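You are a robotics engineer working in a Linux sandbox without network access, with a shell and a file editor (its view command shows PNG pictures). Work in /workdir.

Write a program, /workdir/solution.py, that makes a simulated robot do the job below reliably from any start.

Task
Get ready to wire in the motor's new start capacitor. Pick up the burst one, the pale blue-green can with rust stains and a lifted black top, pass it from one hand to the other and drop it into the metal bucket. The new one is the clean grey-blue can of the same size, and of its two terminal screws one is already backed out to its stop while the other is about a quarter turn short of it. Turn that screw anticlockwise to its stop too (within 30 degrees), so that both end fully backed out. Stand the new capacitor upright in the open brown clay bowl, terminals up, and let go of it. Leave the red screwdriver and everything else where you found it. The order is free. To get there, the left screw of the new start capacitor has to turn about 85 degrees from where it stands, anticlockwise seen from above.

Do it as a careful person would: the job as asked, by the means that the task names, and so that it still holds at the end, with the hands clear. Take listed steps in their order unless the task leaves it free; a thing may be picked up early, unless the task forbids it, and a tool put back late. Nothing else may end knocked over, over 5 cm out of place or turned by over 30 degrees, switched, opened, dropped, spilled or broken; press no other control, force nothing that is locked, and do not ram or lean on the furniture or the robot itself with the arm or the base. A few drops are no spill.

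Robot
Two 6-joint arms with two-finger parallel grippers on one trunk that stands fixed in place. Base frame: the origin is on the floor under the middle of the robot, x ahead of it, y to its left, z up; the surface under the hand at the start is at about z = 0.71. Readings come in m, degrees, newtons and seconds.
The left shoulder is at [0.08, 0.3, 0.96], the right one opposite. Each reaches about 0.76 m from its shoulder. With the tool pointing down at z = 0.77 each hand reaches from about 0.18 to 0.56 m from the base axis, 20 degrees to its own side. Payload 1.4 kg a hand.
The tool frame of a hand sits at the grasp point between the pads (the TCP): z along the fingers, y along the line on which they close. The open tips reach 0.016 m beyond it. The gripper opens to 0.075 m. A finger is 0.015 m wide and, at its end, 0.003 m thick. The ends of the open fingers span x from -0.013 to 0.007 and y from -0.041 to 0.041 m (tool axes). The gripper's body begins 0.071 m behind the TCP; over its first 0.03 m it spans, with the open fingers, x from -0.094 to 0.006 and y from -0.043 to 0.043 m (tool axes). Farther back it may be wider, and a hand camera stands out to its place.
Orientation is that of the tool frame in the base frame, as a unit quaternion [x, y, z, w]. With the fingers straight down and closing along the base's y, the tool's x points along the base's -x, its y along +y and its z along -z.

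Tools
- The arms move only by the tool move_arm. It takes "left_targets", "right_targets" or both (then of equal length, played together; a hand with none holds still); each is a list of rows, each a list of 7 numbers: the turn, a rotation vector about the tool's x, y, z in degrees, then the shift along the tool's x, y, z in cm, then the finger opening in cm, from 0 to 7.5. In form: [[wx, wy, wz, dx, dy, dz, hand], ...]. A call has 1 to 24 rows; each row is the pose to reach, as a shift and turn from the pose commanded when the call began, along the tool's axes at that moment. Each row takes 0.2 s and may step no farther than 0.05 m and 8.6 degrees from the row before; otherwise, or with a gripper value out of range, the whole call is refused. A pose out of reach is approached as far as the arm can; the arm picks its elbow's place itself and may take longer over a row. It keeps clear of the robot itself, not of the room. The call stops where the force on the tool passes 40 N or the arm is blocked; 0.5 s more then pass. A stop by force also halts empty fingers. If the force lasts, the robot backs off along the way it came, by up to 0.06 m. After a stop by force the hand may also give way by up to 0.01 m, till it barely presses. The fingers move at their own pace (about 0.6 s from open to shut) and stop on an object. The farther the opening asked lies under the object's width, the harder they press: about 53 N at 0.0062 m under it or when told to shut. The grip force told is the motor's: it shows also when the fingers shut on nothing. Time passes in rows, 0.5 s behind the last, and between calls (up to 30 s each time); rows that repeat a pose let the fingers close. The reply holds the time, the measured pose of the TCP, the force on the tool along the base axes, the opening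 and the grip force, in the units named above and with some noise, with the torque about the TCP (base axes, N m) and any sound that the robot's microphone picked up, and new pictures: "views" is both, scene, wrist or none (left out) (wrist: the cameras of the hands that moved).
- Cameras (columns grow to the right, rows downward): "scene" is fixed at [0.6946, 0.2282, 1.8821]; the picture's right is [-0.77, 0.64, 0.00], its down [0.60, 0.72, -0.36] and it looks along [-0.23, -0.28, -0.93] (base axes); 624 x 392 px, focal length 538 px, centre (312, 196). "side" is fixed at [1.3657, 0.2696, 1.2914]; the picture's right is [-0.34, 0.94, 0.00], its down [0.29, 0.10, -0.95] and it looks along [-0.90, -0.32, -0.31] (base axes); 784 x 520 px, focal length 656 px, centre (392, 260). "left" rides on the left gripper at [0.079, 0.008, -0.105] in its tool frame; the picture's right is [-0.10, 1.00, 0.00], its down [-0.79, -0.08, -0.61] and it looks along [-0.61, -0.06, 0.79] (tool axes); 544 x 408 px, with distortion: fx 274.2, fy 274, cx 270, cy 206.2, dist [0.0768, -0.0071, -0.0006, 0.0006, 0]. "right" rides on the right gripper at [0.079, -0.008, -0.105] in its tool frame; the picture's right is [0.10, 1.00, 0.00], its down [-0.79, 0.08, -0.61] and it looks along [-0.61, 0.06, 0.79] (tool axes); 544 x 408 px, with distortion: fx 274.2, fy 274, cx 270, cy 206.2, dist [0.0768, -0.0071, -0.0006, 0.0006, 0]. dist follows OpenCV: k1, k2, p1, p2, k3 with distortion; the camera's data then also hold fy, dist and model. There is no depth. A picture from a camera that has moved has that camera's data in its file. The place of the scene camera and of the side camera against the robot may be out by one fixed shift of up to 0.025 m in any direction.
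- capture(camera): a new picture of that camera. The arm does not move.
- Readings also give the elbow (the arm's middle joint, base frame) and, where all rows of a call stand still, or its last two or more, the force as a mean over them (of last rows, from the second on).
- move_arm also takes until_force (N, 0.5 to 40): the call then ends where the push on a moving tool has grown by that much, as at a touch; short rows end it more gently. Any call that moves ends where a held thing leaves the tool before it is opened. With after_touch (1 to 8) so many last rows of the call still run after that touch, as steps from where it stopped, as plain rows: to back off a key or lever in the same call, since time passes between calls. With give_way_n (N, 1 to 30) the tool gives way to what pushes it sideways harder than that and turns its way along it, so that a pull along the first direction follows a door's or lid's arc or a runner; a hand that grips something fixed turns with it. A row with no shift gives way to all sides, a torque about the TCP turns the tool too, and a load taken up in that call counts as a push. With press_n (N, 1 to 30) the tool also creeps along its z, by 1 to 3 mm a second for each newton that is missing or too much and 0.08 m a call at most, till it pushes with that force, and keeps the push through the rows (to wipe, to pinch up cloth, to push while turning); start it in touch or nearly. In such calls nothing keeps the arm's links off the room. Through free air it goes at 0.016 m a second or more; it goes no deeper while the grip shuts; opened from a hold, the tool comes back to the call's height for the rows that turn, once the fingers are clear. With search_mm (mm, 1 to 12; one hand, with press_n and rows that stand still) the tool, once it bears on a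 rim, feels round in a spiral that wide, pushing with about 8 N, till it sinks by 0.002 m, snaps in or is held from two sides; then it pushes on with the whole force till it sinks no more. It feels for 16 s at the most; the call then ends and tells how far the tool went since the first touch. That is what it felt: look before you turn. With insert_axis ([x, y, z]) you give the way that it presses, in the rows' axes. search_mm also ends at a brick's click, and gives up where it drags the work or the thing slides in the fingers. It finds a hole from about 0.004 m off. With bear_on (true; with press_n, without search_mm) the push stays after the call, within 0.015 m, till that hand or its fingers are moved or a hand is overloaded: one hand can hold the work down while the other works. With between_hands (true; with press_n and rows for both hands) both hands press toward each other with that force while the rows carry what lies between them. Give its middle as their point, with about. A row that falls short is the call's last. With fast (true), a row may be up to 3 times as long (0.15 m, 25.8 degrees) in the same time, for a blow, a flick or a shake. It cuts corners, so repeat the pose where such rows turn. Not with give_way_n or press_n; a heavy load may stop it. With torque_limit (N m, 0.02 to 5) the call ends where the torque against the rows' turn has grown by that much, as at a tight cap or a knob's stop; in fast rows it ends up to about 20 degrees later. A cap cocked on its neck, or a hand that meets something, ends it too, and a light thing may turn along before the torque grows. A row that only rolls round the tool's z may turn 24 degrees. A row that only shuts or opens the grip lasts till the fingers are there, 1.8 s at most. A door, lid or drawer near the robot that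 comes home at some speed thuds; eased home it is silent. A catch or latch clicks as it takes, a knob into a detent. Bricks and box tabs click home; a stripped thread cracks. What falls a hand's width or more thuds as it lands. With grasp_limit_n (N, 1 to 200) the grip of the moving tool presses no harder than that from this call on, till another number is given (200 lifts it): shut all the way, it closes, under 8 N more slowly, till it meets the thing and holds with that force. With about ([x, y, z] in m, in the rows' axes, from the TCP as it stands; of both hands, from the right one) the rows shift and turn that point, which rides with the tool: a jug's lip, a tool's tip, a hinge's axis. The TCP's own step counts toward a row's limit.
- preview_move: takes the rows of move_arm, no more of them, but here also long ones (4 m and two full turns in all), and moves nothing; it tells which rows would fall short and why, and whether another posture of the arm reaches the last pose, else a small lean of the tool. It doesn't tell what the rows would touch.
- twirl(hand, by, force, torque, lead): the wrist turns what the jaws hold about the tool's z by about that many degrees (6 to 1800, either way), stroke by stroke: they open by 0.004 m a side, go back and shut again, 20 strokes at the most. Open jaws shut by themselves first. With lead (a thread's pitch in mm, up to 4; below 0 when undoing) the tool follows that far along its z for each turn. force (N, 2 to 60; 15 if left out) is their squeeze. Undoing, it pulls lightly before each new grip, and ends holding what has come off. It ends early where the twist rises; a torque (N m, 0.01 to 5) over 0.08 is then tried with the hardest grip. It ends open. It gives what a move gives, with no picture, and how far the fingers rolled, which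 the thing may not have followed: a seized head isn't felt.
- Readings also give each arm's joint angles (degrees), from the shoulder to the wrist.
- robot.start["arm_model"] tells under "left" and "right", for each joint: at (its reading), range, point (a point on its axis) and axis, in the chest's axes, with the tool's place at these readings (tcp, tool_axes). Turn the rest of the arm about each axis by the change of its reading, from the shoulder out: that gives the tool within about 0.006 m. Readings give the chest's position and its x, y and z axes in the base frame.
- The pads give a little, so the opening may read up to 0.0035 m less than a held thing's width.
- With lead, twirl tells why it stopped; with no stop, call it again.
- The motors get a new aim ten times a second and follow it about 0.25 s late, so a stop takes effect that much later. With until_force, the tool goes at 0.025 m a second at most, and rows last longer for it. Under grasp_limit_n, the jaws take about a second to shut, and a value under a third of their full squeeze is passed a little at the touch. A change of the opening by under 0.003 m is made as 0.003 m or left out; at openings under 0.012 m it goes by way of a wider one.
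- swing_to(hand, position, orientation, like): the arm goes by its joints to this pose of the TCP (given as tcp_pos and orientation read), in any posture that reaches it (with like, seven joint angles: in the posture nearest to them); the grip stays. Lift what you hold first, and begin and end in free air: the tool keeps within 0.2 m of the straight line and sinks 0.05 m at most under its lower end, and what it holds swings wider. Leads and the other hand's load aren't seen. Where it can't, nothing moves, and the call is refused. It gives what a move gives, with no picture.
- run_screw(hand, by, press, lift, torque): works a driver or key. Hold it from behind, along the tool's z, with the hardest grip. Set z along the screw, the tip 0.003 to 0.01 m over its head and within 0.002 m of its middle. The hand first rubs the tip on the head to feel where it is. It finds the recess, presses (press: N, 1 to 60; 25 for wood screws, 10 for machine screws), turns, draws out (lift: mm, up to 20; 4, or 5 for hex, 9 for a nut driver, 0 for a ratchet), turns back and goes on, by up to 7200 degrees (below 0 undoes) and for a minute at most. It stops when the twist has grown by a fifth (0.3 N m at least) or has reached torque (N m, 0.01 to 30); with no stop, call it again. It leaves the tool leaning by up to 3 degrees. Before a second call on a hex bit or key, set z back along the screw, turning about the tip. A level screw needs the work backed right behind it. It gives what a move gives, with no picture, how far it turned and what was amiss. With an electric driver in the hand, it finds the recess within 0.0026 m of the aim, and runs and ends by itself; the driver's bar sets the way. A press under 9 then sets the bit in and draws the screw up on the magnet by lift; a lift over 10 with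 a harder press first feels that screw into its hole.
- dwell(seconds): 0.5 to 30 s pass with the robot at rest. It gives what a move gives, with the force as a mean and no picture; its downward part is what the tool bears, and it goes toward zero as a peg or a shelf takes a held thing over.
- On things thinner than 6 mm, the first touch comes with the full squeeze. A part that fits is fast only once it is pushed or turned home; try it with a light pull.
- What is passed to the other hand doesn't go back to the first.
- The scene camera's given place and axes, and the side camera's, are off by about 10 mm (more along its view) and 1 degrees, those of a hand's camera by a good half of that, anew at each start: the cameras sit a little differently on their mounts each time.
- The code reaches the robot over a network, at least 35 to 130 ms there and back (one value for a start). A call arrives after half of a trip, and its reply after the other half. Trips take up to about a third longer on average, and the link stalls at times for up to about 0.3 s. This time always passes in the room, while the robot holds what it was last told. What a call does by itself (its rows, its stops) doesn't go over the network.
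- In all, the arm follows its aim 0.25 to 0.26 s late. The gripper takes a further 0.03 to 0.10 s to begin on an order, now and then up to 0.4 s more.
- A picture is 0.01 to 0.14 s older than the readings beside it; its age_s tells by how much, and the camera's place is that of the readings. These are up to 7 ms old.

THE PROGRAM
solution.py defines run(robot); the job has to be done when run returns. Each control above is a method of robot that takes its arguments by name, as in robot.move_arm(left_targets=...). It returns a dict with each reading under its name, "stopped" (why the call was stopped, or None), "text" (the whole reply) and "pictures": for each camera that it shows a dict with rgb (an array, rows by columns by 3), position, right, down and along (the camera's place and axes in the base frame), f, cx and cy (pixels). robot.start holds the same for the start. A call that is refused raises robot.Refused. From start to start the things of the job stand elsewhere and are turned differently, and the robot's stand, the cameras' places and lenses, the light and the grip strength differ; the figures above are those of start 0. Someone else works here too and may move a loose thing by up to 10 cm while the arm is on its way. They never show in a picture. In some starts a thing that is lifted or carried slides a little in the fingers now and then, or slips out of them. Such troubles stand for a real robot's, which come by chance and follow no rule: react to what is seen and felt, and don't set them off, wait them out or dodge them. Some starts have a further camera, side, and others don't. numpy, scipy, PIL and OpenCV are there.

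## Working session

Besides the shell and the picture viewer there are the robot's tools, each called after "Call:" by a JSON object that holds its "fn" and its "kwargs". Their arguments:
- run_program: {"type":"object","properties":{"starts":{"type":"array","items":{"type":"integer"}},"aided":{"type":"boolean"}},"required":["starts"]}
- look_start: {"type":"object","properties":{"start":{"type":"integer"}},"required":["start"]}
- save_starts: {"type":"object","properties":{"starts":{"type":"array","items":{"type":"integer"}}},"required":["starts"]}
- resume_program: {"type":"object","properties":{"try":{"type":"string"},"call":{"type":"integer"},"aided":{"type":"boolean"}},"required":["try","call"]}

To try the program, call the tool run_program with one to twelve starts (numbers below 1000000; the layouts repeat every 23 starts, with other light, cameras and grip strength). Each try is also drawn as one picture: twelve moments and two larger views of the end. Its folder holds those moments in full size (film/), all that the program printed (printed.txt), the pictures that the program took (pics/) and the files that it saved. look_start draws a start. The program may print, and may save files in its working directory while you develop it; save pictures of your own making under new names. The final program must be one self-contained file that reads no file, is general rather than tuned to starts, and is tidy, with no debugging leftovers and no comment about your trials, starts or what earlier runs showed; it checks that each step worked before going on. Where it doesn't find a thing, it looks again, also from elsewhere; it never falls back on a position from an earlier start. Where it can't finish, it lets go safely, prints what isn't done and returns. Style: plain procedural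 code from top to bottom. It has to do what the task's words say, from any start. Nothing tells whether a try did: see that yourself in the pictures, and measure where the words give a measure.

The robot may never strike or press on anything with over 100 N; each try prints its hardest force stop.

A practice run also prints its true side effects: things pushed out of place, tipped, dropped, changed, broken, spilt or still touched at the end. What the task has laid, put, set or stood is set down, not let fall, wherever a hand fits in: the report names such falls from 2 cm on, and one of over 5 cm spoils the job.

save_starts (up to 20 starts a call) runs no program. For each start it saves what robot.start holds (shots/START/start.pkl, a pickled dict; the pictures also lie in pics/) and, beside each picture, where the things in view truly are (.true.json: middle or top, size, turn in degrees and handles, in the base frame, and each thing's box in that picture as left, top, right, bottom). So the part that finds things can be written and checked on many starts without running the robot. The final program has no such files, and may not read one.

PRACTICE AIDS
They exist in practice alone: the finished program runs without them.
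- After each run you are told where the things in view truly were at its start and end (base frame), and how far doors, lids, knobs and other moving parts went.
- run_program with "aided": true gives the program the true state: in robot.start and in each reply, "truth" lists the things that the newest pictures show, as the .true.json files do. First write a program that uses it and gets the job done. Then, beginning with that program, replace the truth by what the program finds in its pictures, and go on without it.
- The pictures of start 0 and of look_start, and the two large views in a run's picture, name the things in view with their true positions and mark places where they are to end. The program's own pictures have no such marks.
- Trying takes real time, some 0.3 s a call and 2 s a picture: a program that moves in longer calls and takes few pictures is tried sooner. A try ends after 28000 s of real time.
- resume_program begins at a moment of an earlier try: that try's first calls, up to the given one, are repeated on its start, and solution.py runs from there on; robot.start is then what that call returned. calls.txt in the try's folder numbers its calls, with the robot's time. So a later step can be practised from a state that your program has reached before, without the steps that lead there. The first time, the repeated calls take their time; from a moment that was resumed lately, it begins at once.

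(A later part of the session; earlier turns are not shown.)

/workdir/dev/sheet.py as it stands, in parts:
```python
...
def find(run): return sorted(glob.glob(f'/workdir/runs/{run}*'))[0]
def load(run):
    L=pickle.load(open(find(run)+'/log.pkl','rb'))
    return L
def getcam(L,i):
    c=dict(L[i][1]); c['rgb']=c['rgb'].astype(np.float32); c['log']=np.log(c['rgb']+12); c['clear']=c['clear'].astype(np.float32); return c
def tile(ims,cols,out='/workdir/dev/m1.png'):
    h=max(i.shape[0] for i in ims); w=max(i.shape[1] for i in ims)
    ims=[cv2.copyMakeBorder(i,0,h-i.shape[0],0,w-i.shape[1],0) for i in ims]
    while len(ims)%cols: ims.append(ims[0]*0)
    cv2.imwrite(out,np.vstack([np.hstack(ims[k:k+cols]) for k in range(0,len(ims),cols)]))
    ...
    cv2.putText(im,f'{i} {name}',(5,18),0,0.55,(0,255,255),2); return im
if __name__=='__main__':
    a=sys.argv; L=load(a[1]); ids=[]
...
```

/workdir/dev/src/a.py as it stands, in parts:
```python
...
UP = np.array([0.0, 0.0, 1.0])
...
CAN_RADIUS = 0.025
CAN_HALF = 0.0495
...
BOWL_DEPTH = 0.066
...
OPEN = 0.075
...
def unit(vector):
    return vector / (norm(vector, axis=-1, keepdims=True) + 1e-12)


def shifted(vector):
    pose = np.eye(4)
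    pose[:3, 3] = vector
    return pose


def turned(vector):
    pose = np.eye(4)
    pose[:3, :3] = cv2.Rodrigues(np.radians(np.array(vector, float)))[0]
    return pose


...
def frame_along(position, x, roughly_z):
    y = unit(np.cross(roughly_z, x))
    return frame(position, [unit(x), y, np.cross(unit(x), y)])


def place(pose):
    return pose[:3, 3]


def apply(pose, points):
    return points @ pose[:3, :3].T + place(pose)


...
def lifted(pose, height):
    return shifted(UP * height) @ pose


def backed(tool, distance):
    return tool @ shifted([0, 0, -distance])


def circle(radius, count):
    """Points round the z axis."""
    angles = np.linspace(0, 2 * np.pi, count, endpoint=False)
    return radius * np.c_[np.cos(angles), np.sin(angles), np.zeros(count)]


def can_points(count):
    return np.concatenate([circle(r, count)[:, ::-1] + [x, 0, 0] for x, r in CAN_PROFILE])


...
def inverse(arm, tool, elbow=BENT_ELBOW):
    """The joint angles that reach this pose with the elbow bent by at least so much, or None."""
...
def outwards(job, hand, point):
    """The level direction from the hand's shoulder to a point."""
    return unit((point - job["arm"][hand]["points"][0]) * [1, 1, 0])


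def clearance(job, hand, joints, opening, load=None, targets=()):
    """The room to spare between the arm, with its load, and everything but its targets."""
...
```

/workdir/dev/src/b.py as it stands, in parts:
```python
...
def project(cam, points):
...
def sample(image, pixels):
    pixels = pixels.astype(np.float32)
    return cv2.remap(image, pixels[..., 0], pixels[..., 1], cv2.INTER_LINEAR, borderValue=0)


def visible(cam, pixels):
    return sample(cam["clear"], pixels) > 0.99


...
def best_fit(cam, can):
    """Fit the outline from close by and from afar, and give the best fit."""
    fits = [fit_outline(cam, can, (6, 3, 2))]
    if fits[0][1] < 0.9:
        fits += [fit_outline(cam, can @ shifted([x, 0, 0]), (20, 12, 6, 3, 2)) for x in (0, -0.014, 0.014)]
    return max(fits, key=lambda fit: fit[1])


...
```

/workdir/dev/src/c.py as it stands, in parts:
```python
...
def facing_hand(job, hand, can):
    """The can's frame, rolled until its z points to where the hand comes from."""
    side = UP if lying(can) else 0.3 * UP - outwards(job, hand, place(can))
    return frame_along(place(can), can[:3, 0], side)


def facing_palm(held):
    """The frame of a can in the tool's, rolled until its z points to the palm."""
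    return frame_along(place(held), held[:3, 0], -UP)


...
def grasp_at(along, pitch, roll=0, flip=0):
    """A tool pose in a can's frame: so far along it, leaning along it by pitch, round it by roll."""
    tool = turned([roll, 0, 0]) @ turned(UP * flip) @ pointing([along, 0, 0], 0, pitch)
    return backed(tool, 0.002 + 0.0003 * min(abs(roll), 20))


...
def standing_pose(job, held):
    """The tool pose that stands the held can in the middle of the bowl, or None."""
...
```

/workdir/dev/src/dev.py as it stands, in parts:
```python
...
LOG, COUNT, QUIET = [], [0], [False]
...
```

```bash
cd /workdir; grep -v "TRUE\|view" runs/016_start1/printed.txt | cut -c1-170 | head -40; grep -n "ends \|found new" runs/014_start4/printed.txt | head -60 | cut -c1-130
```

```text
    sight bowl 0.6583 [ 0.7751 -0.1514  0.786 ]
    label 0.8935 62 0.0628
    held right 1.0 [ 0.0288 -0.0002  0.0093] [-0.9798  0.0121 -0.1996] [ 0.0287 -0.      0.0092] [-0.9791  0.     -0.2035]
  3 t210.4 r travel<put_in_bowl p [ 0.764 -0.155  0.904] err [ -8.  -2. -12.] [-0.4  3.   0.2] F [-1.3, 1.2, 0.6] o 0.0494 q [ 12.  63.  57. -16.  89.   1.]
      est [ 0.766  -0.1541  0.8736] [0.0523 0.0065 0.9986]
    label 0.9256 65 0.0706
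    held right 0.9286 [ 0.0287 -0.0003  0.0093] [-0.979   0.0116 -0.2036] [ 0.0288 -0.0002  0.0093] [-0.9798  0.0121 -0.1996]
  6 t212.2 r put_in_bowl<stand_new_can p [ 0.769 -0.153  0.875] err [-11.  -4. -23.] [-0.5  4.3  0.3] F [-6.1, -1.9, -1.1] o 0.0494 q [ 12.  68.  57. -21.  90.   1.]
      est [ 0.7716 -0.1526  0.8448] [0.0231 0.0014 0.9997]
    still bowl 0.2533 0.9643
    label 0.9226 65 0.0641
    held right 0.8732 [ 0.0287 -0.0003  0.0093] [-0.9789  0.0116 -0.204 ] [ 0.0287 -0.0003  0.0093] [-0.979   0.0116 -0.2036]
  10 t214.6 r lower<put_in_bowl p [ 0.774 -0.152  0.858] err [ -9.  -3. -20.] [-0.3  4.1  0.5] F [-8.5, -2.1, 0.5] o 0.0494 q [ 12.  71.  55. -25.  90.   1.]
      est [ 0.7772 -0.1511  0.8275] [-0.0042 -0.0023  1.    ]
  12 t216.8 r lower<put_in_bowl p [ 0.775 -0.152  0.844] err [ -6.  -3. -14.] [-0.2  3.1  0.7] F [-4.8, -0.8, 0.0] o 0.0494 q [ 12.  73.  55. -27.  90.   1.]
      est [ 0.7785 -0.1509  0.8141] [-0.0152 -0.0062  0.9999]
  14 t218.9 r lower<put_in_bowl p [ 0.772 -0.152  0.826] err [ -6.  -3. -11.] [-0.   2.9  0.8] F [1.0, 0.2, -0.2] o 0.0494 q [ 12.  75.  56. -29.  90.   1.]
      est [ 0.7753 -0.1517  0.7963] [-0.0042 -0.0023  1.    ]
  16 t220.8 r lower<put_in_bowl p [ 0.769 -0.153  0.802] err [ -9.  -4. -17.] [-0.   3.4  0.5] F [-13.3, -2.5, 3.0] o 0.0494 q [ 12.  77.  55. -30.  90.   0.]
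      est [ 0.772  -0.1521  0.7721] [0.0077 0.0071 0.9999]
  18 t222.3 r lower<put_in_bowl p [ 0.774 -0.152  0.8  ] err [ -7.  -3. -13.] [0.1 3.  0.2] F [-4.3, -1.1, -0.6] o 0.0494 q [ 12.  79.  52. -30.  90.   0.]
      est [ 0.777  -0.1512  0.7703] [-0.0077  0.0042  1.    ]
  20 t223.7 r lower<put_in_bowl p [ 0.774 -0.152  0.8  ] err [-5. -3. -7.] [-0.   2.1  0. ] F [-6.0, -1.2, 1.6] o 0.0494 q [ 12.  80.  52. -31.  90.   0.]
      est [ 0.7777 -0.151   0.77  ] [-0.0157 -0.0013  0.9999]
  22 t225.2 r lower<put_in_bowl p [ 0.776 -0.152  0.8  ] err [-4. -3. -1.] [0.1 1.4 0.1] F [-9.6, -0.9, 3.5] o 0.0494 q [ 12.  80.  52. -32.  90.   0.]
      est [ 0.7797 -0.1506  0.7696] [-0.0283 -0.0038  0.9996]
  24 t226.3 r rise<lower p [ 0.776 -0.152  0.801] err [ -4.  -3. -12.] [0.1 1.4 0.1] F [9.4, 2.2, -4.2] o 0.0494 q [ 12.  80.  52. -32.  90.   0.]
      est [ 0.7798 -0.1508  0.7707] [-0.0283 -0.0038  0.9996]
  26 t228.3 r set_grip<let_go p [ 0.776 -0.151  0.801] err [ -4.  -3. -12.] [-0.   1.3  0.1] F [5.5, 0.4, -2.7] o 0.075 q [ 12.  80.  52. -32.  90.   1.]
  28 t230.8 r put_in_bowl<stand_new_can p [ 0.701 -0.167  0.828] err [-1. -2. -7.] [-0.   0.6  0.2] F [5.4, 0.6, -2.7] o 0.075 q [ 12.  60.  90. -50.  90.   1.]
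  30 t235.3 r travel<find_can p [ 0.696 -0.168  0.864] err [-1.  0.  9.] [-0.4 -1.2  0.3] F [-15.3, -3.9, 0.0] o 0.075 q [12. 63. 45. 26. 90.  0.]
    outline new [ 0.7798 -0.1508  0.7707] [ 0.7774 -0.1497  0.7746] 0.7463
    label 0.8209 28 0.0388
    identify new 0.2886 -0.0181 True
    found new [ 0.7803 -0.149   0.7675] [-0.0161  0.0028  0.9999] [-0.9746 -0.2234 -0.0151]
    sight bowl 0.5605 [ 0.7754 -0.153   0.786 ]
    stands [ 0.0049  0.004  -0.0185] [-0.0161  0.0028  0.9999]
  34 t239.9 r travel<park p [ 0.301 -0.423  0.897] err [ 1. -3. -3.] [-0.6  0.  -0.3] F [1.8, -0.3, 0.3] o 0.075 q [-27.  12. 110.  58.  89.  -2.]
49:    ends 88.791 161.1553
57:    ends 0.0 127.2803
66:    ends 0.0 110.5703
111:    found new [ 0.5169 -0.0046  0.7306] [ 0.9991  0.0022 -0.0434] [0.0434 0.0052 0.999 ]
121:    ends 121.1113 133.0625
131:    ends 78.293 141.354
132:    found new [ 0.6093 -0.0209  0.7264] [ 0.9394 -0.3348 -0.0745] [ 0.1144  0.5105 -0.8523]
139:    ends 50.8672 126.6025
147:    ends 54.042 64.5625
165:    found new [ 0.5997 -0.0496  0.7259] [ 0.9494 -0.3118 -0.0372] [0.2357 0.6295 0.7403]
178:    ends 69.9971 133.9336
210:    ends 72.9023 164.5513
211:    found new [ 0.364  -0.14    0.7302] [-0.9603 -0.2678  0.0779] [-0.1561  0.2849 -0.9458]
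220:    ends 62.7295 125.3516
229:    ends 72.8809 102.1665
258:    ends 77.2676 114.7671
259:    found new [ 0.3762 -0.1112  0.7311] [ 0.8655 -0.4957 -0.072 ] [ 0.1673  0.4216 -0.8912]
268:    ends 36.125 142.1592
281:    ends 40.1279 120.2969
305:    ends 0.0 116.959
306:    found new [ 0.3474 -0.1565  0.728 ] [-0.8478  0.5302  0.008 ] [ 0.15    0.2543 -0.9554]
323:    ends 80.4395 115.1289
350:    ends 64.2178 153.6797
351:    found new [ 0.3835 -0.196   0.7291] [-0.9642 -0.2538  0.0765] [-0.0785 -0.0025 -0.9969]
360:    ends 59.8247 118.3711
369:    ends 74.4536 102.8486
400:    ends 63.7998 122.3569
401:    found new [ 0.382  -0.1045  0.7275] [ 0.8556 -0.5165 -0.0346] [ 0.215   0.4154 -0.8839]
410:    ends 38.981 147.3105
421:    ends 43.8594 130.3604
451:    ends 19.8887 144.8691
452:    found new [ 0.3802 -0.1852  0.7292] [-0.958  -0.2774  0.0729] [-0.0927  0.0587 -0.994 ]
506:    found new [ 0.38   -0.1     0.7283] [ 0.8632 -0.5036 -0.0352] [-0.2883 -0.549   0.7845]
550:    found new [ 0.3769 -0.1903  0.7281] [ 0.9655  0.2559 -0.0476] [ 0.0536 -0.0167  0.9984]
636:    found new [ 0.3769 -0.1962  0.7275] [ 0.9259  0.3751 -0.0445] [ 0.0508 -0.0069  0.9987]
769:    found new [ 0.3859 -0.1838  0.7276] [ 0.961   0.2723 -0.0472] [ 0.0502 -0.0041  0.9987]
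811:    found new [ 0.3805 -0.1746  0.728 ] [ 0.9613  0.272  -0.0445] [-0.107   0.517   0.8493]
857:    found new [ 0.383  -0.1929  0.7282] [ 0.9621  0.2684 -0.0473] [ 0.0775 -0.1032  0.9916]
899:    found new [ 0.3807 -0.1899  0.728 ] [ 0.9636  0.2635 -0.0445] [ 0.0476 -0.0054  0.9989]
939:    found new [ 0.3799 -0.2103  0.7274] [ 0.9604  0.2755 -0.0424] [ 0.2521 -0.7934  0.554 ]
987:    found new [ 0.3811 -0.1972  0.7271] [ 0.9651  0.2583 -0.044 ] [ 0.2035 -0.6332  0.7468]
1031:    found new [ 0.3797 -0.1861  0.7282] [ 0.9665  0.2525 -0.0459] [ 0.0491 -0.0061  0.9988]
1077:    found new [ 0.3819 -0.1931  0.7286] [ 0.9638  0.2617 -0.0511] [ 0.0671 -0.0525  0.9964]
1119:    found new [ 0.3804 -0.1901  0.7288] [ 0.9626  0.2662 -0.0505] [ 0.0536 -0.0043  0.9986]
1163:    found new [ 0.3813 -0.1885  0.7282] [ 0.9629  0.2649 -0.0507] [ 0.0537 -0.004   0.9985]
1213:    found new [ 0.3734 -0.1908  0.7289] [ 0.963   0.2641 -0.053 ] [ 0.0556 -0.0025  0.9984]
1257:    found new [ 0.3806 -0.1898  0.7279] [ 0.963   0.2652 -0.0471] [ 0.0506 -0.0064  0.9987]
1271:    found new [ 0.3808 -0.1902  0.7269] [ 0.9636  0.263  -0.0473] [ 0.0505 -0.0051  0.9987]
1317:    found new [ 0.3817 -0.1883  0.7286] [ 0.9639  0.2609 -0.0522] [ 0.055  -0.0037  0.9985]
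```

View /workdir/runs/016_start1/film.png

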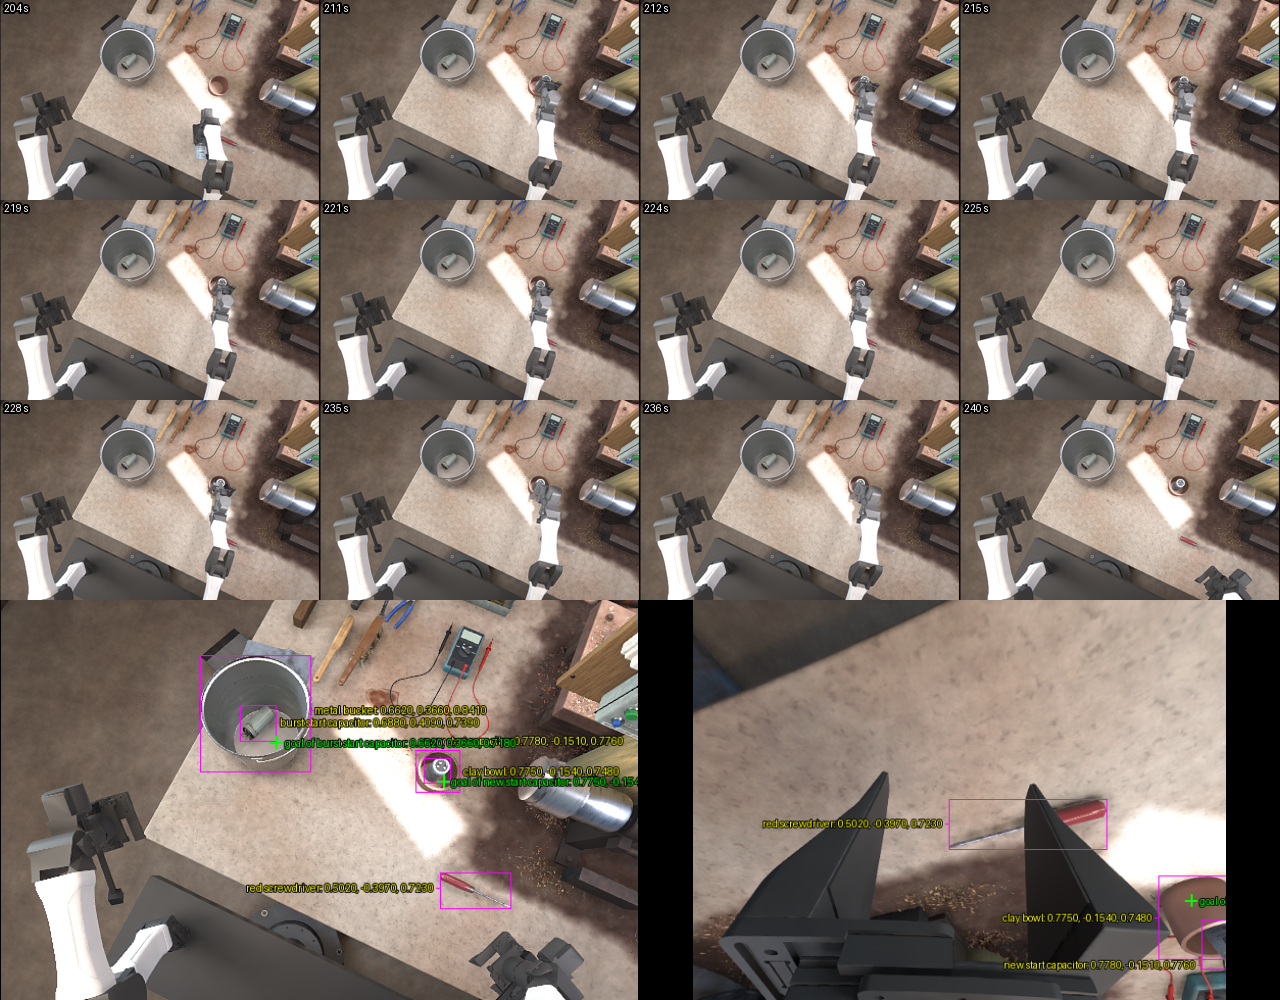

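```bash
cd /workdir; cat > dev/ends.py <<'E'
import sys,re; sys.path.insert(0,'/workdir/dev')
from sheet import *
import sol
from sol import *
QUIET[0]=True
def feats(cam,can):
    eye = place(cam["pose"]) - place(can)
    axis = can[:3, 0] * np.sign(can[:3, 0] @ eye)
    can = frame_along(place(can), axis, -eye)
    out=[]
    for sgn in (1,-1):
        pts=np.concatenate([circle(r,16)[:,::-1]+[sgn*x,0,0] for r in (0.004,0.008,0.012) for x in (0.05,0.054,0.058)])
        pix=project(cam,apply(can,pts))[None]
        vis=visible(cam,pix)[0]; g=sample(cam['log'],pix)[0].mean(1)[vis]
        out.append((vis.mean(), np.percentile(g,90)-np.percentile(g,5) if len(g)>20 else -1, np.exp(np.percentile(g,5))-12 if len(g)>20 else -1))
    side = np.linspace([-0.03, 0, -CAN_RADIUS], [0.04, 0, -CAN_RADIUS], 16)
    s=np.median(sample(cam['rgb'],project(cam,apply(can,side[None]))))
    ang=np.degrees(np.arcsin(unit(place(cam['pose'])-apply(can,np.array([0.05,0,0])))@can[:3,0]))
    return can,out,s,ang
if __name__=='__main__':
    ims=[]
    for run in sys.argv[1:]:
        L=load(run); txt=open(find(run)+'/printed.txt').read()
        for m in re.finditer(r'view (\d+) (right|left) .*\n +outline (\w+) \[.*?\] \[(.*?)\]',txt):
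            i=int(m.group(1)); cam=getcam(L,i); st=L[i][2]; name=m.group(3)
            if i>75: break
            p=np.array(m.group(4).split(),float)
            fits=[best_fit(cam,shifted(p)@turned(UP*y)) for y in (0,-30,20)]
            can,share=max(fits,key=lambda f:f[1])
            can,out,s,ang=feats(cam,can)
            print(run,i,name,round(share,2),'ang',round(ang),'near',np.round(out[0],2),'far',np.round(out[1],2),'side',round(float(s)))
            px=project(cam,apply(can,np.r_[can_points(8),[[0.07,0,0],[-0.07,0,0]]])); c=(px.min(0)+px.max(0))/2; h=int((px.max(0)-px.min(0)).max()/2+10)
            im=cv2.getRectSubPix(cam['rgb'][:,:,::-1].astype(np.uint8),(2*h,2*h),tuple(map(float,c))); im=cv2.resize(im,(190,190))
            cv2.putText(im,f'{i} {out[0][1]:.2f} {out[0][2]/s:.2f}',(3,14),0,0.5,(0,255,255),1); ims.append(im)
    tile(ims,8)
E
python3 dev/ends.py 014_start4 012
```

```text
014_start4 12 burst 0.98 ang 21 near [ 1.    0.18 77.87] far [ 1.    0.86 63.68] side 161
014_start4 13 burst 0.94 ang 13 near [ 0. -1. -1.] far [ 1.    0.66 73.59] side 125
014_start4 14 burst 0.98 ang 9 near [ 0. -1. -1.] far [ 1.    0.86 35.89] side 107
014_start4 23 new 0.99 ang 16 near [ 1.    0.19 72.55] far [ 1.    0.61 66.58] side 145
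014_start4 24 new 0.92 ang 50 near [ 1.    0.13 59.95] far [  1.     0.37 147.52] side 152
014_start4 25 new 0.99 ang 30 near [ 1.    0.17 67.27] far [  0.24   0.08 208.11] side 141
014_start4 26 new 0.86 ang 39 near [ 1.    0.12 45.62] far [  1.     0.45 132.95] side 126
014_start4 27 new 0.87 ang 75 near [ 1.    0.14 50.04] far [ 1.    0.14 44.4 ] side 129
014_start4 28 new 0.95 ang 23 near [ 0.6   0.21 66.81] far [  1.    0.2 131.9] side 136
014_start4 29 new 0.71 ang 41 near [ 0.75  0.11 51.67] far [  1.     0.53 114.83] side 123
014_start4 30 new 0.78 ang 57 near [ 1.    0.09 65.91] far [ 1.    0.32 92.55] side 133
014_start4 32 new 0.98 ang 23 near [ 1.    0.23 62.96] far [  1.     0.16 137.02] side 164
014_start4 33 new 1.0 ang 23 near [ 1.    0.15 56.2 ] far [  1.     0.14 107.88] side 125
014_start4 34 new 0.99 ang 20 near [ 1.    0.2  60.51] far [ 1.    0.15 99.83] side 102
014_start4 36 new 0.94 ang 4 near [ 1.    1.04 33.29] far [ 1.    0.39 99.54] side 116
014_start4 37 new 0.98 ang 21 near [ 1.    0.85 27.87] far [  1.     0.13 116.46] side 142
014_start4 38 new 0.95 ang 20 near [ 1.    0.79 30.78] far [ 1.    0.17 97.16] side 120
014_start4 39 new 1.0 ang -2 near [ 0.26  0.7  52.1 ] far [  1.     0.34 105.97] side 118
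014_start4 40 new 0.99 ang 17 near [ 1.    0.32 68.96] far [  1.     0.32 132.93] side 192
014_start4 41 new 0.98 ang 20 near [ 1.    0.27 60.58] far [  1.     0.16 108.43] side 115
014_start4 43 new 0.98 ang 24 near [ 0.99  0.18 56.5 ] far [  1.     0.13 147.52] side 154
014_start4 44 new 1.0 ang 22 near [ 1.    0.17 51.72] far [  1.     0.11 100.91] side 118
014_start4 45 new 0.98 ang 19 near [ 1.    0.24 59.37] far [ 1.    0.21 94.28] side 103
014_start4 47 new 0.89 ang 2 near [ 1.    0.65 52.74] far [  1.     0.37 104.06] side 123
014_start4 48 new 0.98 ang 19 near [ 1.    1.04 33.31] far [  1.     0.16 120.15] side 147
014_start4 49 new 0.98 ang 20 near [ 1.    0.99 34.  ] far [  1.     0.18 106.23] side 130
014_start4 51 new 0.96 ang 23 near [ 0.86  1.43 14.97] far [  1.     0.12 137.06] side 145
014_start4 52 new 0.93 ang 22 near [ 1.    1.3  16.35] far [ 1.    0.38 77.31] side 120
014_start4 53 new 0.94 ang 21 near [ 1.    1.26 18.41] far [ 1.    0.49 61.74] side 92
014_start4 55 new 0.93 ang 5 near [ 1.    0.32 99.93] far [  1.     0.4  100.66] side 123
014_start4 56 new 0.98 ang 20 near [ 1.    0.14 99.06] far [ 1.    0.89 62.45] side 138
014_start4 57 new 0.99 ang 21 near [ 1.    0.15 95.38] far [ 1.    1.07 32.76] side 90
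014_start4 59 new 0.99 ang 24 near [ 1.    0.24 50.66] far [ 1.    1.05 47.05] side 133
014_start4 74 new 1.0 ang 25 near [ 1.    0.18 55.04] far [ 1.    0.98 58.23] side 142
012 12 burst 0.98 ang 15 near [  1.     0.42 109.76] far [  1.     0.58 107.05] side 158
012 13 burst 0.89 ang 15 near [  0.38   0.11 147.03] far [  1.     0.57 123.74] side 214
012 14 burst 0.92 ang 11 near [  0.33   0.09 159.88] far [ 1.    0.65 92.82] side 188
012 23 new 1.0 ang 18 near [ 1.    0.19 95.78] far [ 1.    0.67 79.71] side 168
012 24 new 1.0 ang 21 near [ 1.    0.18 97.35] far [ 1.    1.   58.31] side 156
012 25 new 1.0 ang 25 near [ 1.    0.17 91.43] far [ 1.    0.98 50.72] side 122
012 27 new 1.0 ang 26 near [ 1.    0.17 88.83] far [  1.     0.76 104.58] side 198
012 38 new 0.99 ang 22 near [ 1.    0.24 85.04] far [ 1.    0.98 78.02] side 200
012 39 new 0.98 ang 20 near [ 1.    0.18 82.12] far [ 1.    0.99 67.33] side 175
012 40 new 1.0 ang 25 near [ 1.    0.2  79.68] far [ 1.    0.98 69.56] side 137
012 42 new 1.0 ang 26 near [ 1.    0.2  81.03] far [ 1.    1.01 74.98] side 190
012 61 new 1.0 ang 22 near [ 1.    0.21 80.56] far [ 1.    0.95 83.92] side 195
012 62 new 1.0 ang -10 near [  1.     0.47 134.43] far [ 0. -1. -1.] side 207
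012 63 new 0.94 ang -16 near [  0.22   0.08 207.1 ] far [ 1.    0.91 68.05] side 203
012 70 new 1.0 ang 28 near [ 1.    0.14 92.3 ] far [ 1.    0.94 86.52] side 202
012 72 new 0.98 ang 25 near [ 1.    0.21 86.08] far [ 1.    1.03 73.41] side 196
012 73 new 1.0 ang -11 near [ 0. -1. -1.] far [  1.     0.34 155.53] side 202
012 74 new 0.95 ang -11 near [ 0.06 -1.   -1.  ] far [  1.     0.41 103.9 ] side 188
```

View /workdir/dev/m1.png

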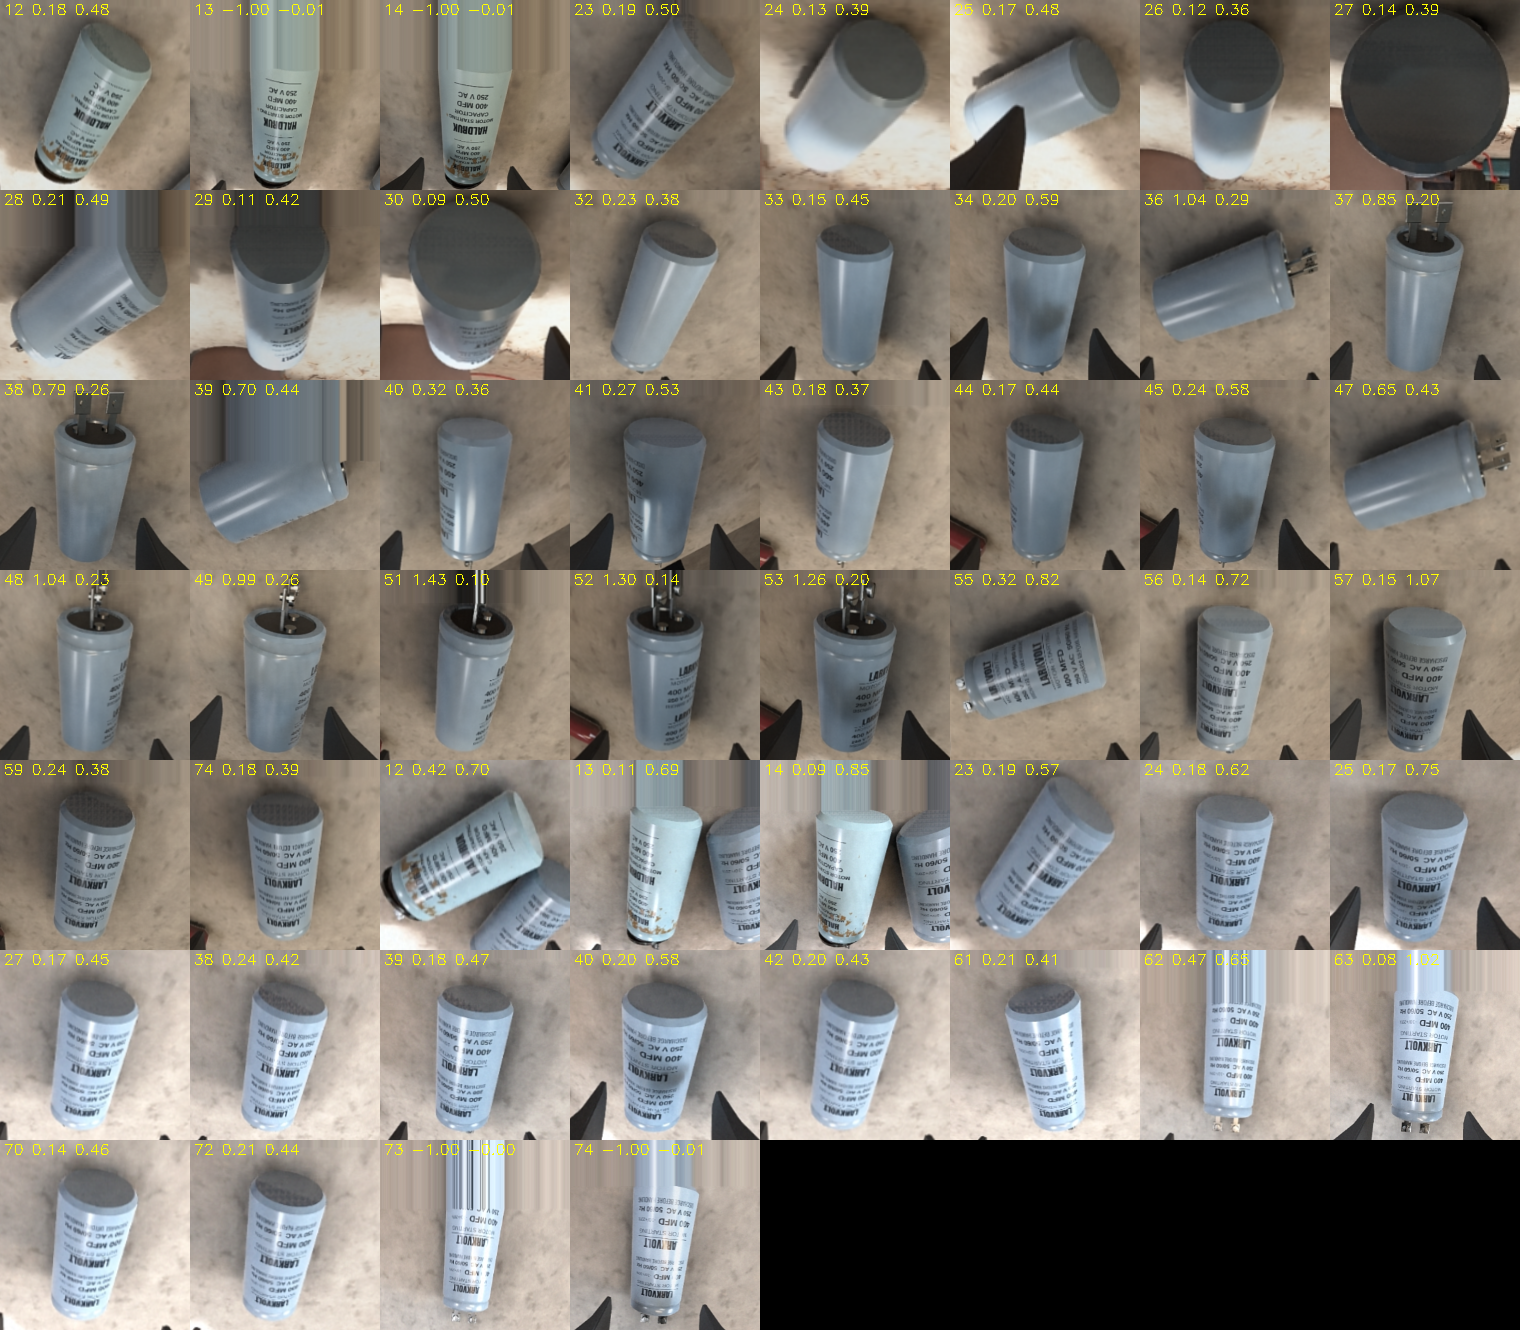

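```bash
cd /workdir; cat > /tmp/t2.py <<'E'
import sys; sys.path.insert(0,'/workdir/dev')
from sheet import *
from sol import *
L=load('014_start1'); job=L[60][2]; job=L[56][2]
print({k:place(v) for k,v in job['seen'].items()})
for p in (-18,-12,-8):
    g=backed(grasp_at(0.03,p),0.002); print(p,standing_pose(job,inv(g))[1])
    can=facing_hand(job,'right',job['seen']['new'])
    for t in (can@g,backed(can@g,0.09)):
        q=inverse(job['arm']['right'],t); print(q, q is not None and clearance(job,'right',q,0.066,None,['new']))
E
python3 /tmp/t2.py
```

```text
{'bucket': array([0.647 , 0.3596, 0.968 ]), 'bowl': array([ 0.5506, -0.3612,  0.786 ]), 'new': array([ 0.3944, -0.1903,  0.735 ])}
-18 0
[17.3911 69.3786 57.5622 71.0408 89.3292  2.0627] 0.009042233666100245
None False
-12 inf
[17.4664 62.0142 69.9341 60.0364 89.5323  2.195 ] 0.009209913673091878
[17.379  58.7866 55.0247 78.1741 89.5504  2.1094] 0.09315201329135608
-8 inf
[17.5222 57.7274 77.1192 53.1406 89.6784  2.2773] 0.009418826420604324
[17.4599 51.8335 66.4555 69.6986 89.687   2.2156] 0.09077862218676558
```

```bash
cd /workdir; cat > /tmp/t2.py <<'E'
import sys; sys.path.insert(0,'/workdir/dev')
from sheet import *
from sol import *
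L=load('014_start1'); job=L[56][2]
del job['seen']['bucket']
for p in (-24,-18,-12,-8,-4):
    g=backed(grasp_at(0.03,p),0.002); print('pitch',p)
    for y in (-0.38,-0.28,-0.15,0.02,0.12):
        row=[]
        for x in np.arange(0.55,0.93,0.03):
            job['seen']['bowl']=shifted([x,y,0.786]); t,s=standing_pose(job,inv(g))
            row.append('   .   ' if t is None else '%2d/%3d '%(s*1000,inverse(job['arm']['right'],lifted(t,0.1))[2]))
        print('%5.2f'%y,''.join(row))
job['seen']['bowl']=shifted([0.75,0,0.786])
for p in (-24,-18,-12):
  for x in (0.33,0.35,0.37,0.385,0.40):
    g=backed(grasp_at(0.03,p),0.002); can=shifted([x,-0.19,0.735])@turned(UP*22)
    print(p,x,[None if (q:=inverse(job['arm']['right'],backed(can@g,d))) is None else q[2:4].round() for d in (0,0.06,0.09)])
job['seen']['bowl']=shifted([0.55,-0.36,0.786])
for p in (-18,-12,-8):
    g=backed(grasp_at(0.03,p),0.002); floor=place(job['seen']['bowl'])-UP*BOWL_DEPTH; out=outwards(job,'right',floor)
    tool=shifted(floor+UP*CAN_HALF)@frame_along(np.zeros(3),UP,-out)@inv(facing_palm(inv(g)))
    for t in (tool,lifted(tool,0.1),backed(tool,0.08)):
        q=inverse(job['arm']['right'],t); print(p,q, q is not None and clearance(job,'right',q,OPEN,None,['new','bowl']))
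E
python3 /tmp/t2.py
```

```text
pitch -24
-0.38  0/127  0/119  0/111  0/102  0/ 92  0/ 82  0/ 69  0/ 53  5/ 31    .      .      .      .   
-0.28  0/129  0/121  0/113  0/104  0/ 94  0/ 83  0/ 71  0/ 56  0/ 30    .      .      .      .   
-0.15  0/123  0/115  0/107  0/ 98  0/ 88  0/ 77  0/ 63  0/ 45 15/ 30    .      .      .      .   
 0.02  0/102  0/ 94  0/ 85  0/ 75  0/ 62  0/ 45 15/ 33    .      .      .      .      .      .   
 0.12  0/ 82  0/ 72  0/ 60  0/ 45 10/ 29    .      .      .      .      .      .      .      .   
pitch -18
-0.38  0/132  0/124  0/116  0/108  0/ 98  0/ 88  0/ 77  0/ 63  0/ 43    .      .      .      .   
-0.28  0/133  0/126  0/118  0/109  0/100  0/ 90  0/ 78  0/ 65  0/ 47 15/ 32    .      .      .   
-0.15  0/128  0/120  0/112  0/103  0/ 94  0/ 84  0/ 71  0/ 56  0/ 32    .      .      .      .   
 0.02  0/108  0/100  0/ 91  0/ 82  0/ 70  0/ 56  0/ 35    .      .      .      .      .      .   
 0.12  0/ 88  0/ 79  0/ 69  0/ 56  0/ 37    .      .      .      .      .      .      .      .   
pitch -12
-0.38    .    0/126  0/120  0/112  0/103  0/ 93  0/ 82  0/ 69  0/ 53 10/ 37    .      .      .   
-0.28    .    0/127  0/122  0/113  0/104  0/ 95  0/ 84  0/ 71  0/ 56  5/ 36    .      .      .   
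-0.15  0/130  0/124  0/116  0/108  0/ 99  0/ 89  0/ 77  0/ 64  0/ 45    .      .      .      .   
 0.02  0/112  0/104  0/ 96  0/ 87  0/ 76  0/ 64  0/ 47 15/ 36    .      .      .      .      .   
 0.12  0/ 93  0/ 84  0/ 75  0/ 64  0/ 49 10/ 35    .      .      .      .      .      .      .   
pitch -8
-0.38    .      .      .    0/114  0/105  0/ 95  0/ 85  0/ 72  0/ 57  5/ 39    .      .      .   
-0.28    .      .      .    0/115  0/106  0/ 97  0/ 86  0/ 74  0/ 60  0/ 38    .      .      .   
-0.15    .      .    0/116  0/110  0/101  0/ 91  0/ 80  0/ 67  0/ 50 15/ 38    .      .      .   
 0.02  0/114  0/106  0/ 98  0/ 89  0/ 79  0/ 67  0/ 52 10/ 38    .      .      .      .      .   
 0.12  0/ 95  0/ 87  0/ 78  0/ 67  0/ 53  5/ 37    .      .      .      .      .      .      .   
pitch -4
-0.38    .      .      .      .      .      .      .      .      .      .      .      .      .   
-0.28    .      .      .      .      .      .      .      .      .      .      .      .      .   
-0.15    .      .      .      .      .      .      .      .      .      .      .      .      .   
 0.02    .      .      .      .      .      .      .      .      .      .      .      .      .   
 0.12    .      .      .      .      .      .      .      .      .      .      .      .      .   
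-24 0.33 [array([76., 66.]), array([64., 79.]), None]
-24 0.35 [array([68., 70.]), array([54., 84.]), None]
-24 0.37 [array([58., 75.]), None, None]
-24 0.385 [array([49., 80.]), None, None]
-24 0.4 [None, None, None]
-18 0.33 [array([85., 57.]), array([77., 69.]), array([71., 75.])]
-18 0.35 [array([78., 60.]), array([68., 73.]), array([62., 79.])]
-18 0.37 [array([70., 65.]), array([59., 77.]), array([50., 85.])]
-18 0.385 [array([63., 68.]), array([50., 82.]), None]
-18 0.4 [array([54., 73.]), None, None]
-12 0.33 [array([94., 48.]), array([88., 59.]), array([83., 65.])]
-12 0.35 [array([87., 51.]), array([81., 62.]), array([76., 69.])]
-12 0.37 [array([80., 55.]), array([73., 66.]), array([67., 72.])]
-12 0.385 [array([74., 58.]), array([66., 69.]), array([60., 76.])]
-12 0.4 [array([67., 61.]), array([58., 73.]), array([52., 80.])]
-18 [ -6.9936  41.9114 133.7213 -67.6391  89.9903   0.0027] 0.030996962016506927
-18 [ -6.9936  20.0238 133.056  -45.0861  89.9903   0.0027] 0.1309791223206539
-18 [ -6.9958  29.776  153.0963 -74.8786  89.9882   0.0021] 0.05571715042334824
-12 [ -6.9938  46.9293 135.189  -80.1247  89.9899   0.0035] 0.016012602687296432
-12 [ -6.9938  23.0733 136.8936 -57.9732  89.9899   0.0035] 0.11600682211212832
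-12 None False
-8 None False
-8 [ -6.994   25.8929 138.8154 -66.7147  89.9897   0.004 ] 0.10643342883050344
-8 None False
```

```bash
cd /workdir; cat > /tmp/t2.py <<'E'
import sys,json; sys.path.insert(0,'/workdir/dev')
from sheet import *
from sol import *
L=load('014_start1'); job=L[56][2]
for s in range(40):
    T={t['name']:t['centre'] for k in ('scene','left','right','side') if __import__('os').path.exists(f'/workdir/shots/{s}/pics/000_{k}.true.json') for t in json.load(open(f'/workdir/shots/{s}/pics/000_{k}.true.json'))['things']}
    if 'clay bowl' not in T: print(s,'nobowl'); continue
    b=T['clay bowl']; job['seen']={'bowl':shifted([b[0],b[1],0.786]),'bucket':shifted([*T['metal bucket'][:2],0.968])}
    row=[]
    for p in (-18,-12,-8):
        t,sh=standing_pose(job,inv(backed(grasp_at(0.03,p),0.002)))
        row.append('   .   ' if t is None else '%2d/%3d '%(sh*1000,inverse(job['arm']['right'],lifted(t,0.1))[2]))
    print(s,b[:2],round(np.hypot(b[0]-.08,b[1]+.3),3),T['metal bucket'][:2],T.get('new start capacitor',[0])[:2],''.join(row))
E
python3 /tmp/t2.py | head -24
```

```text
0 [0.769, -0.229] 0.693 [0.538, 0.163] [0.529, -0.1]  0/ 58  0/ 65  0/ 69 
1 [0.775, -0.154] 0.71 [0.654, 0.366] [0.529, -0.05]  0/ 47  0/ 56  0/ 60 
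2 [0.77, -0.095] 0.72 [0.567, 0.432] [0.529, 0.0]  0/ 39  0/ 50  0/ 54 
3 [0.732, -0.254] 0.654 [0.46, 0.212] [0.529, -0.1]  0/ 77  0/ 82  0/ 85 
4 [0.735, -0.14] 0.674 [0.473, 0.268] [0.529, 0.0]  0/ 68  0/ 74  0/ 77 
5 [0.726, -0.142] 0.665 [0.702, 0.129] [0.529, -0.1]  0/ 72  0/ 78  0/ 81 
6 [0.725, -0.048] 0.692 [0.6, 0.248] [0.529, -0.1]  0/ 59  0/ 66  0/ 69 
7 [0.7, -0.213] 0.626 [0.605, 0.174] [0.529, -0.05]  0/ 88  0/ 93  0/ 95 
8 [0.755, -0.16] 0.689 [0.585, 0.342] [0.529, -0.05]  0/ 60  0/ 67  0/ 70 
9 [0.665, -0.224] 0.59 [0.631, 0.252] [0.529, -0.1]  0/100  0/104  0/107 
10 [0.766, -0.047] 0.731 [0.492, 0.245] [0.529, -0.1]  5/ 32  0/ 41  0/ 47 
11 [0.768, -0.043] 0.734 [0.498, 0.185] [0.529, -0.1] 10/ 34  0/ 38  0/ 44 
12 [0.706, -0.119] 0.652 [0.625, 0.312] [0.529, -0.05]  0/ 78  0/ 84  0/ 86 
13 [0.725, 0.023] 0.721 [0.549, 0.393] [0.529, 0.0]  0/ 39  0/ 50  0/ 54 
14 [0.707, -0.148] 0.645 [0.627, 0.158] [0.529, -0.05]  0/ 81  0/ 86  0/ 88 
15 [0.716, -0.214] 0.642 [0.628, 0.308] [0.529, -0.05]  0/ 82  0/ 87  0/ 90 
16 [0.792, -0.096] 0.741 [0.623, 0.352] [0.529, -0.05] 15/ 32  5/ 36  0/ 38 
17 [0.818, -0.227] 0.742 [0.612, 0.209] [0.579, -0.1] 15/ 30  5/ 34  5/ 41 
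18 [0.749, -0.026] 0.723 [0.454, 0.213] [0.529, -0.1]  0/ 36  0/ 48  0/ 53 
19 [0.744, -0.051] 0.709 [0.64, 0.282] [0.529, -0.05]  0/ 48  0/ 57  0/ 61 
20 [0.721, -0.288] 0.641 [0.585, 0.188] [0.579, -0.1]  0/ 82  0/ 87  0/ 90 
21 [0.796, -0.159] 0.73 [0.571, 0.396] [0.579, 0.0]  5/ 33  0/ 42  0/ 47 
22 [0.785, -0.061] 0.744 [0.569, 0.337] [0.579, -0.05]    .   10/ 38  5/ 40 
23 [0.769, -0.229] 0.693 [0.538, 0.163] [0.529, -0.1]  0/ 58  0/ 65  0/ 69 
```

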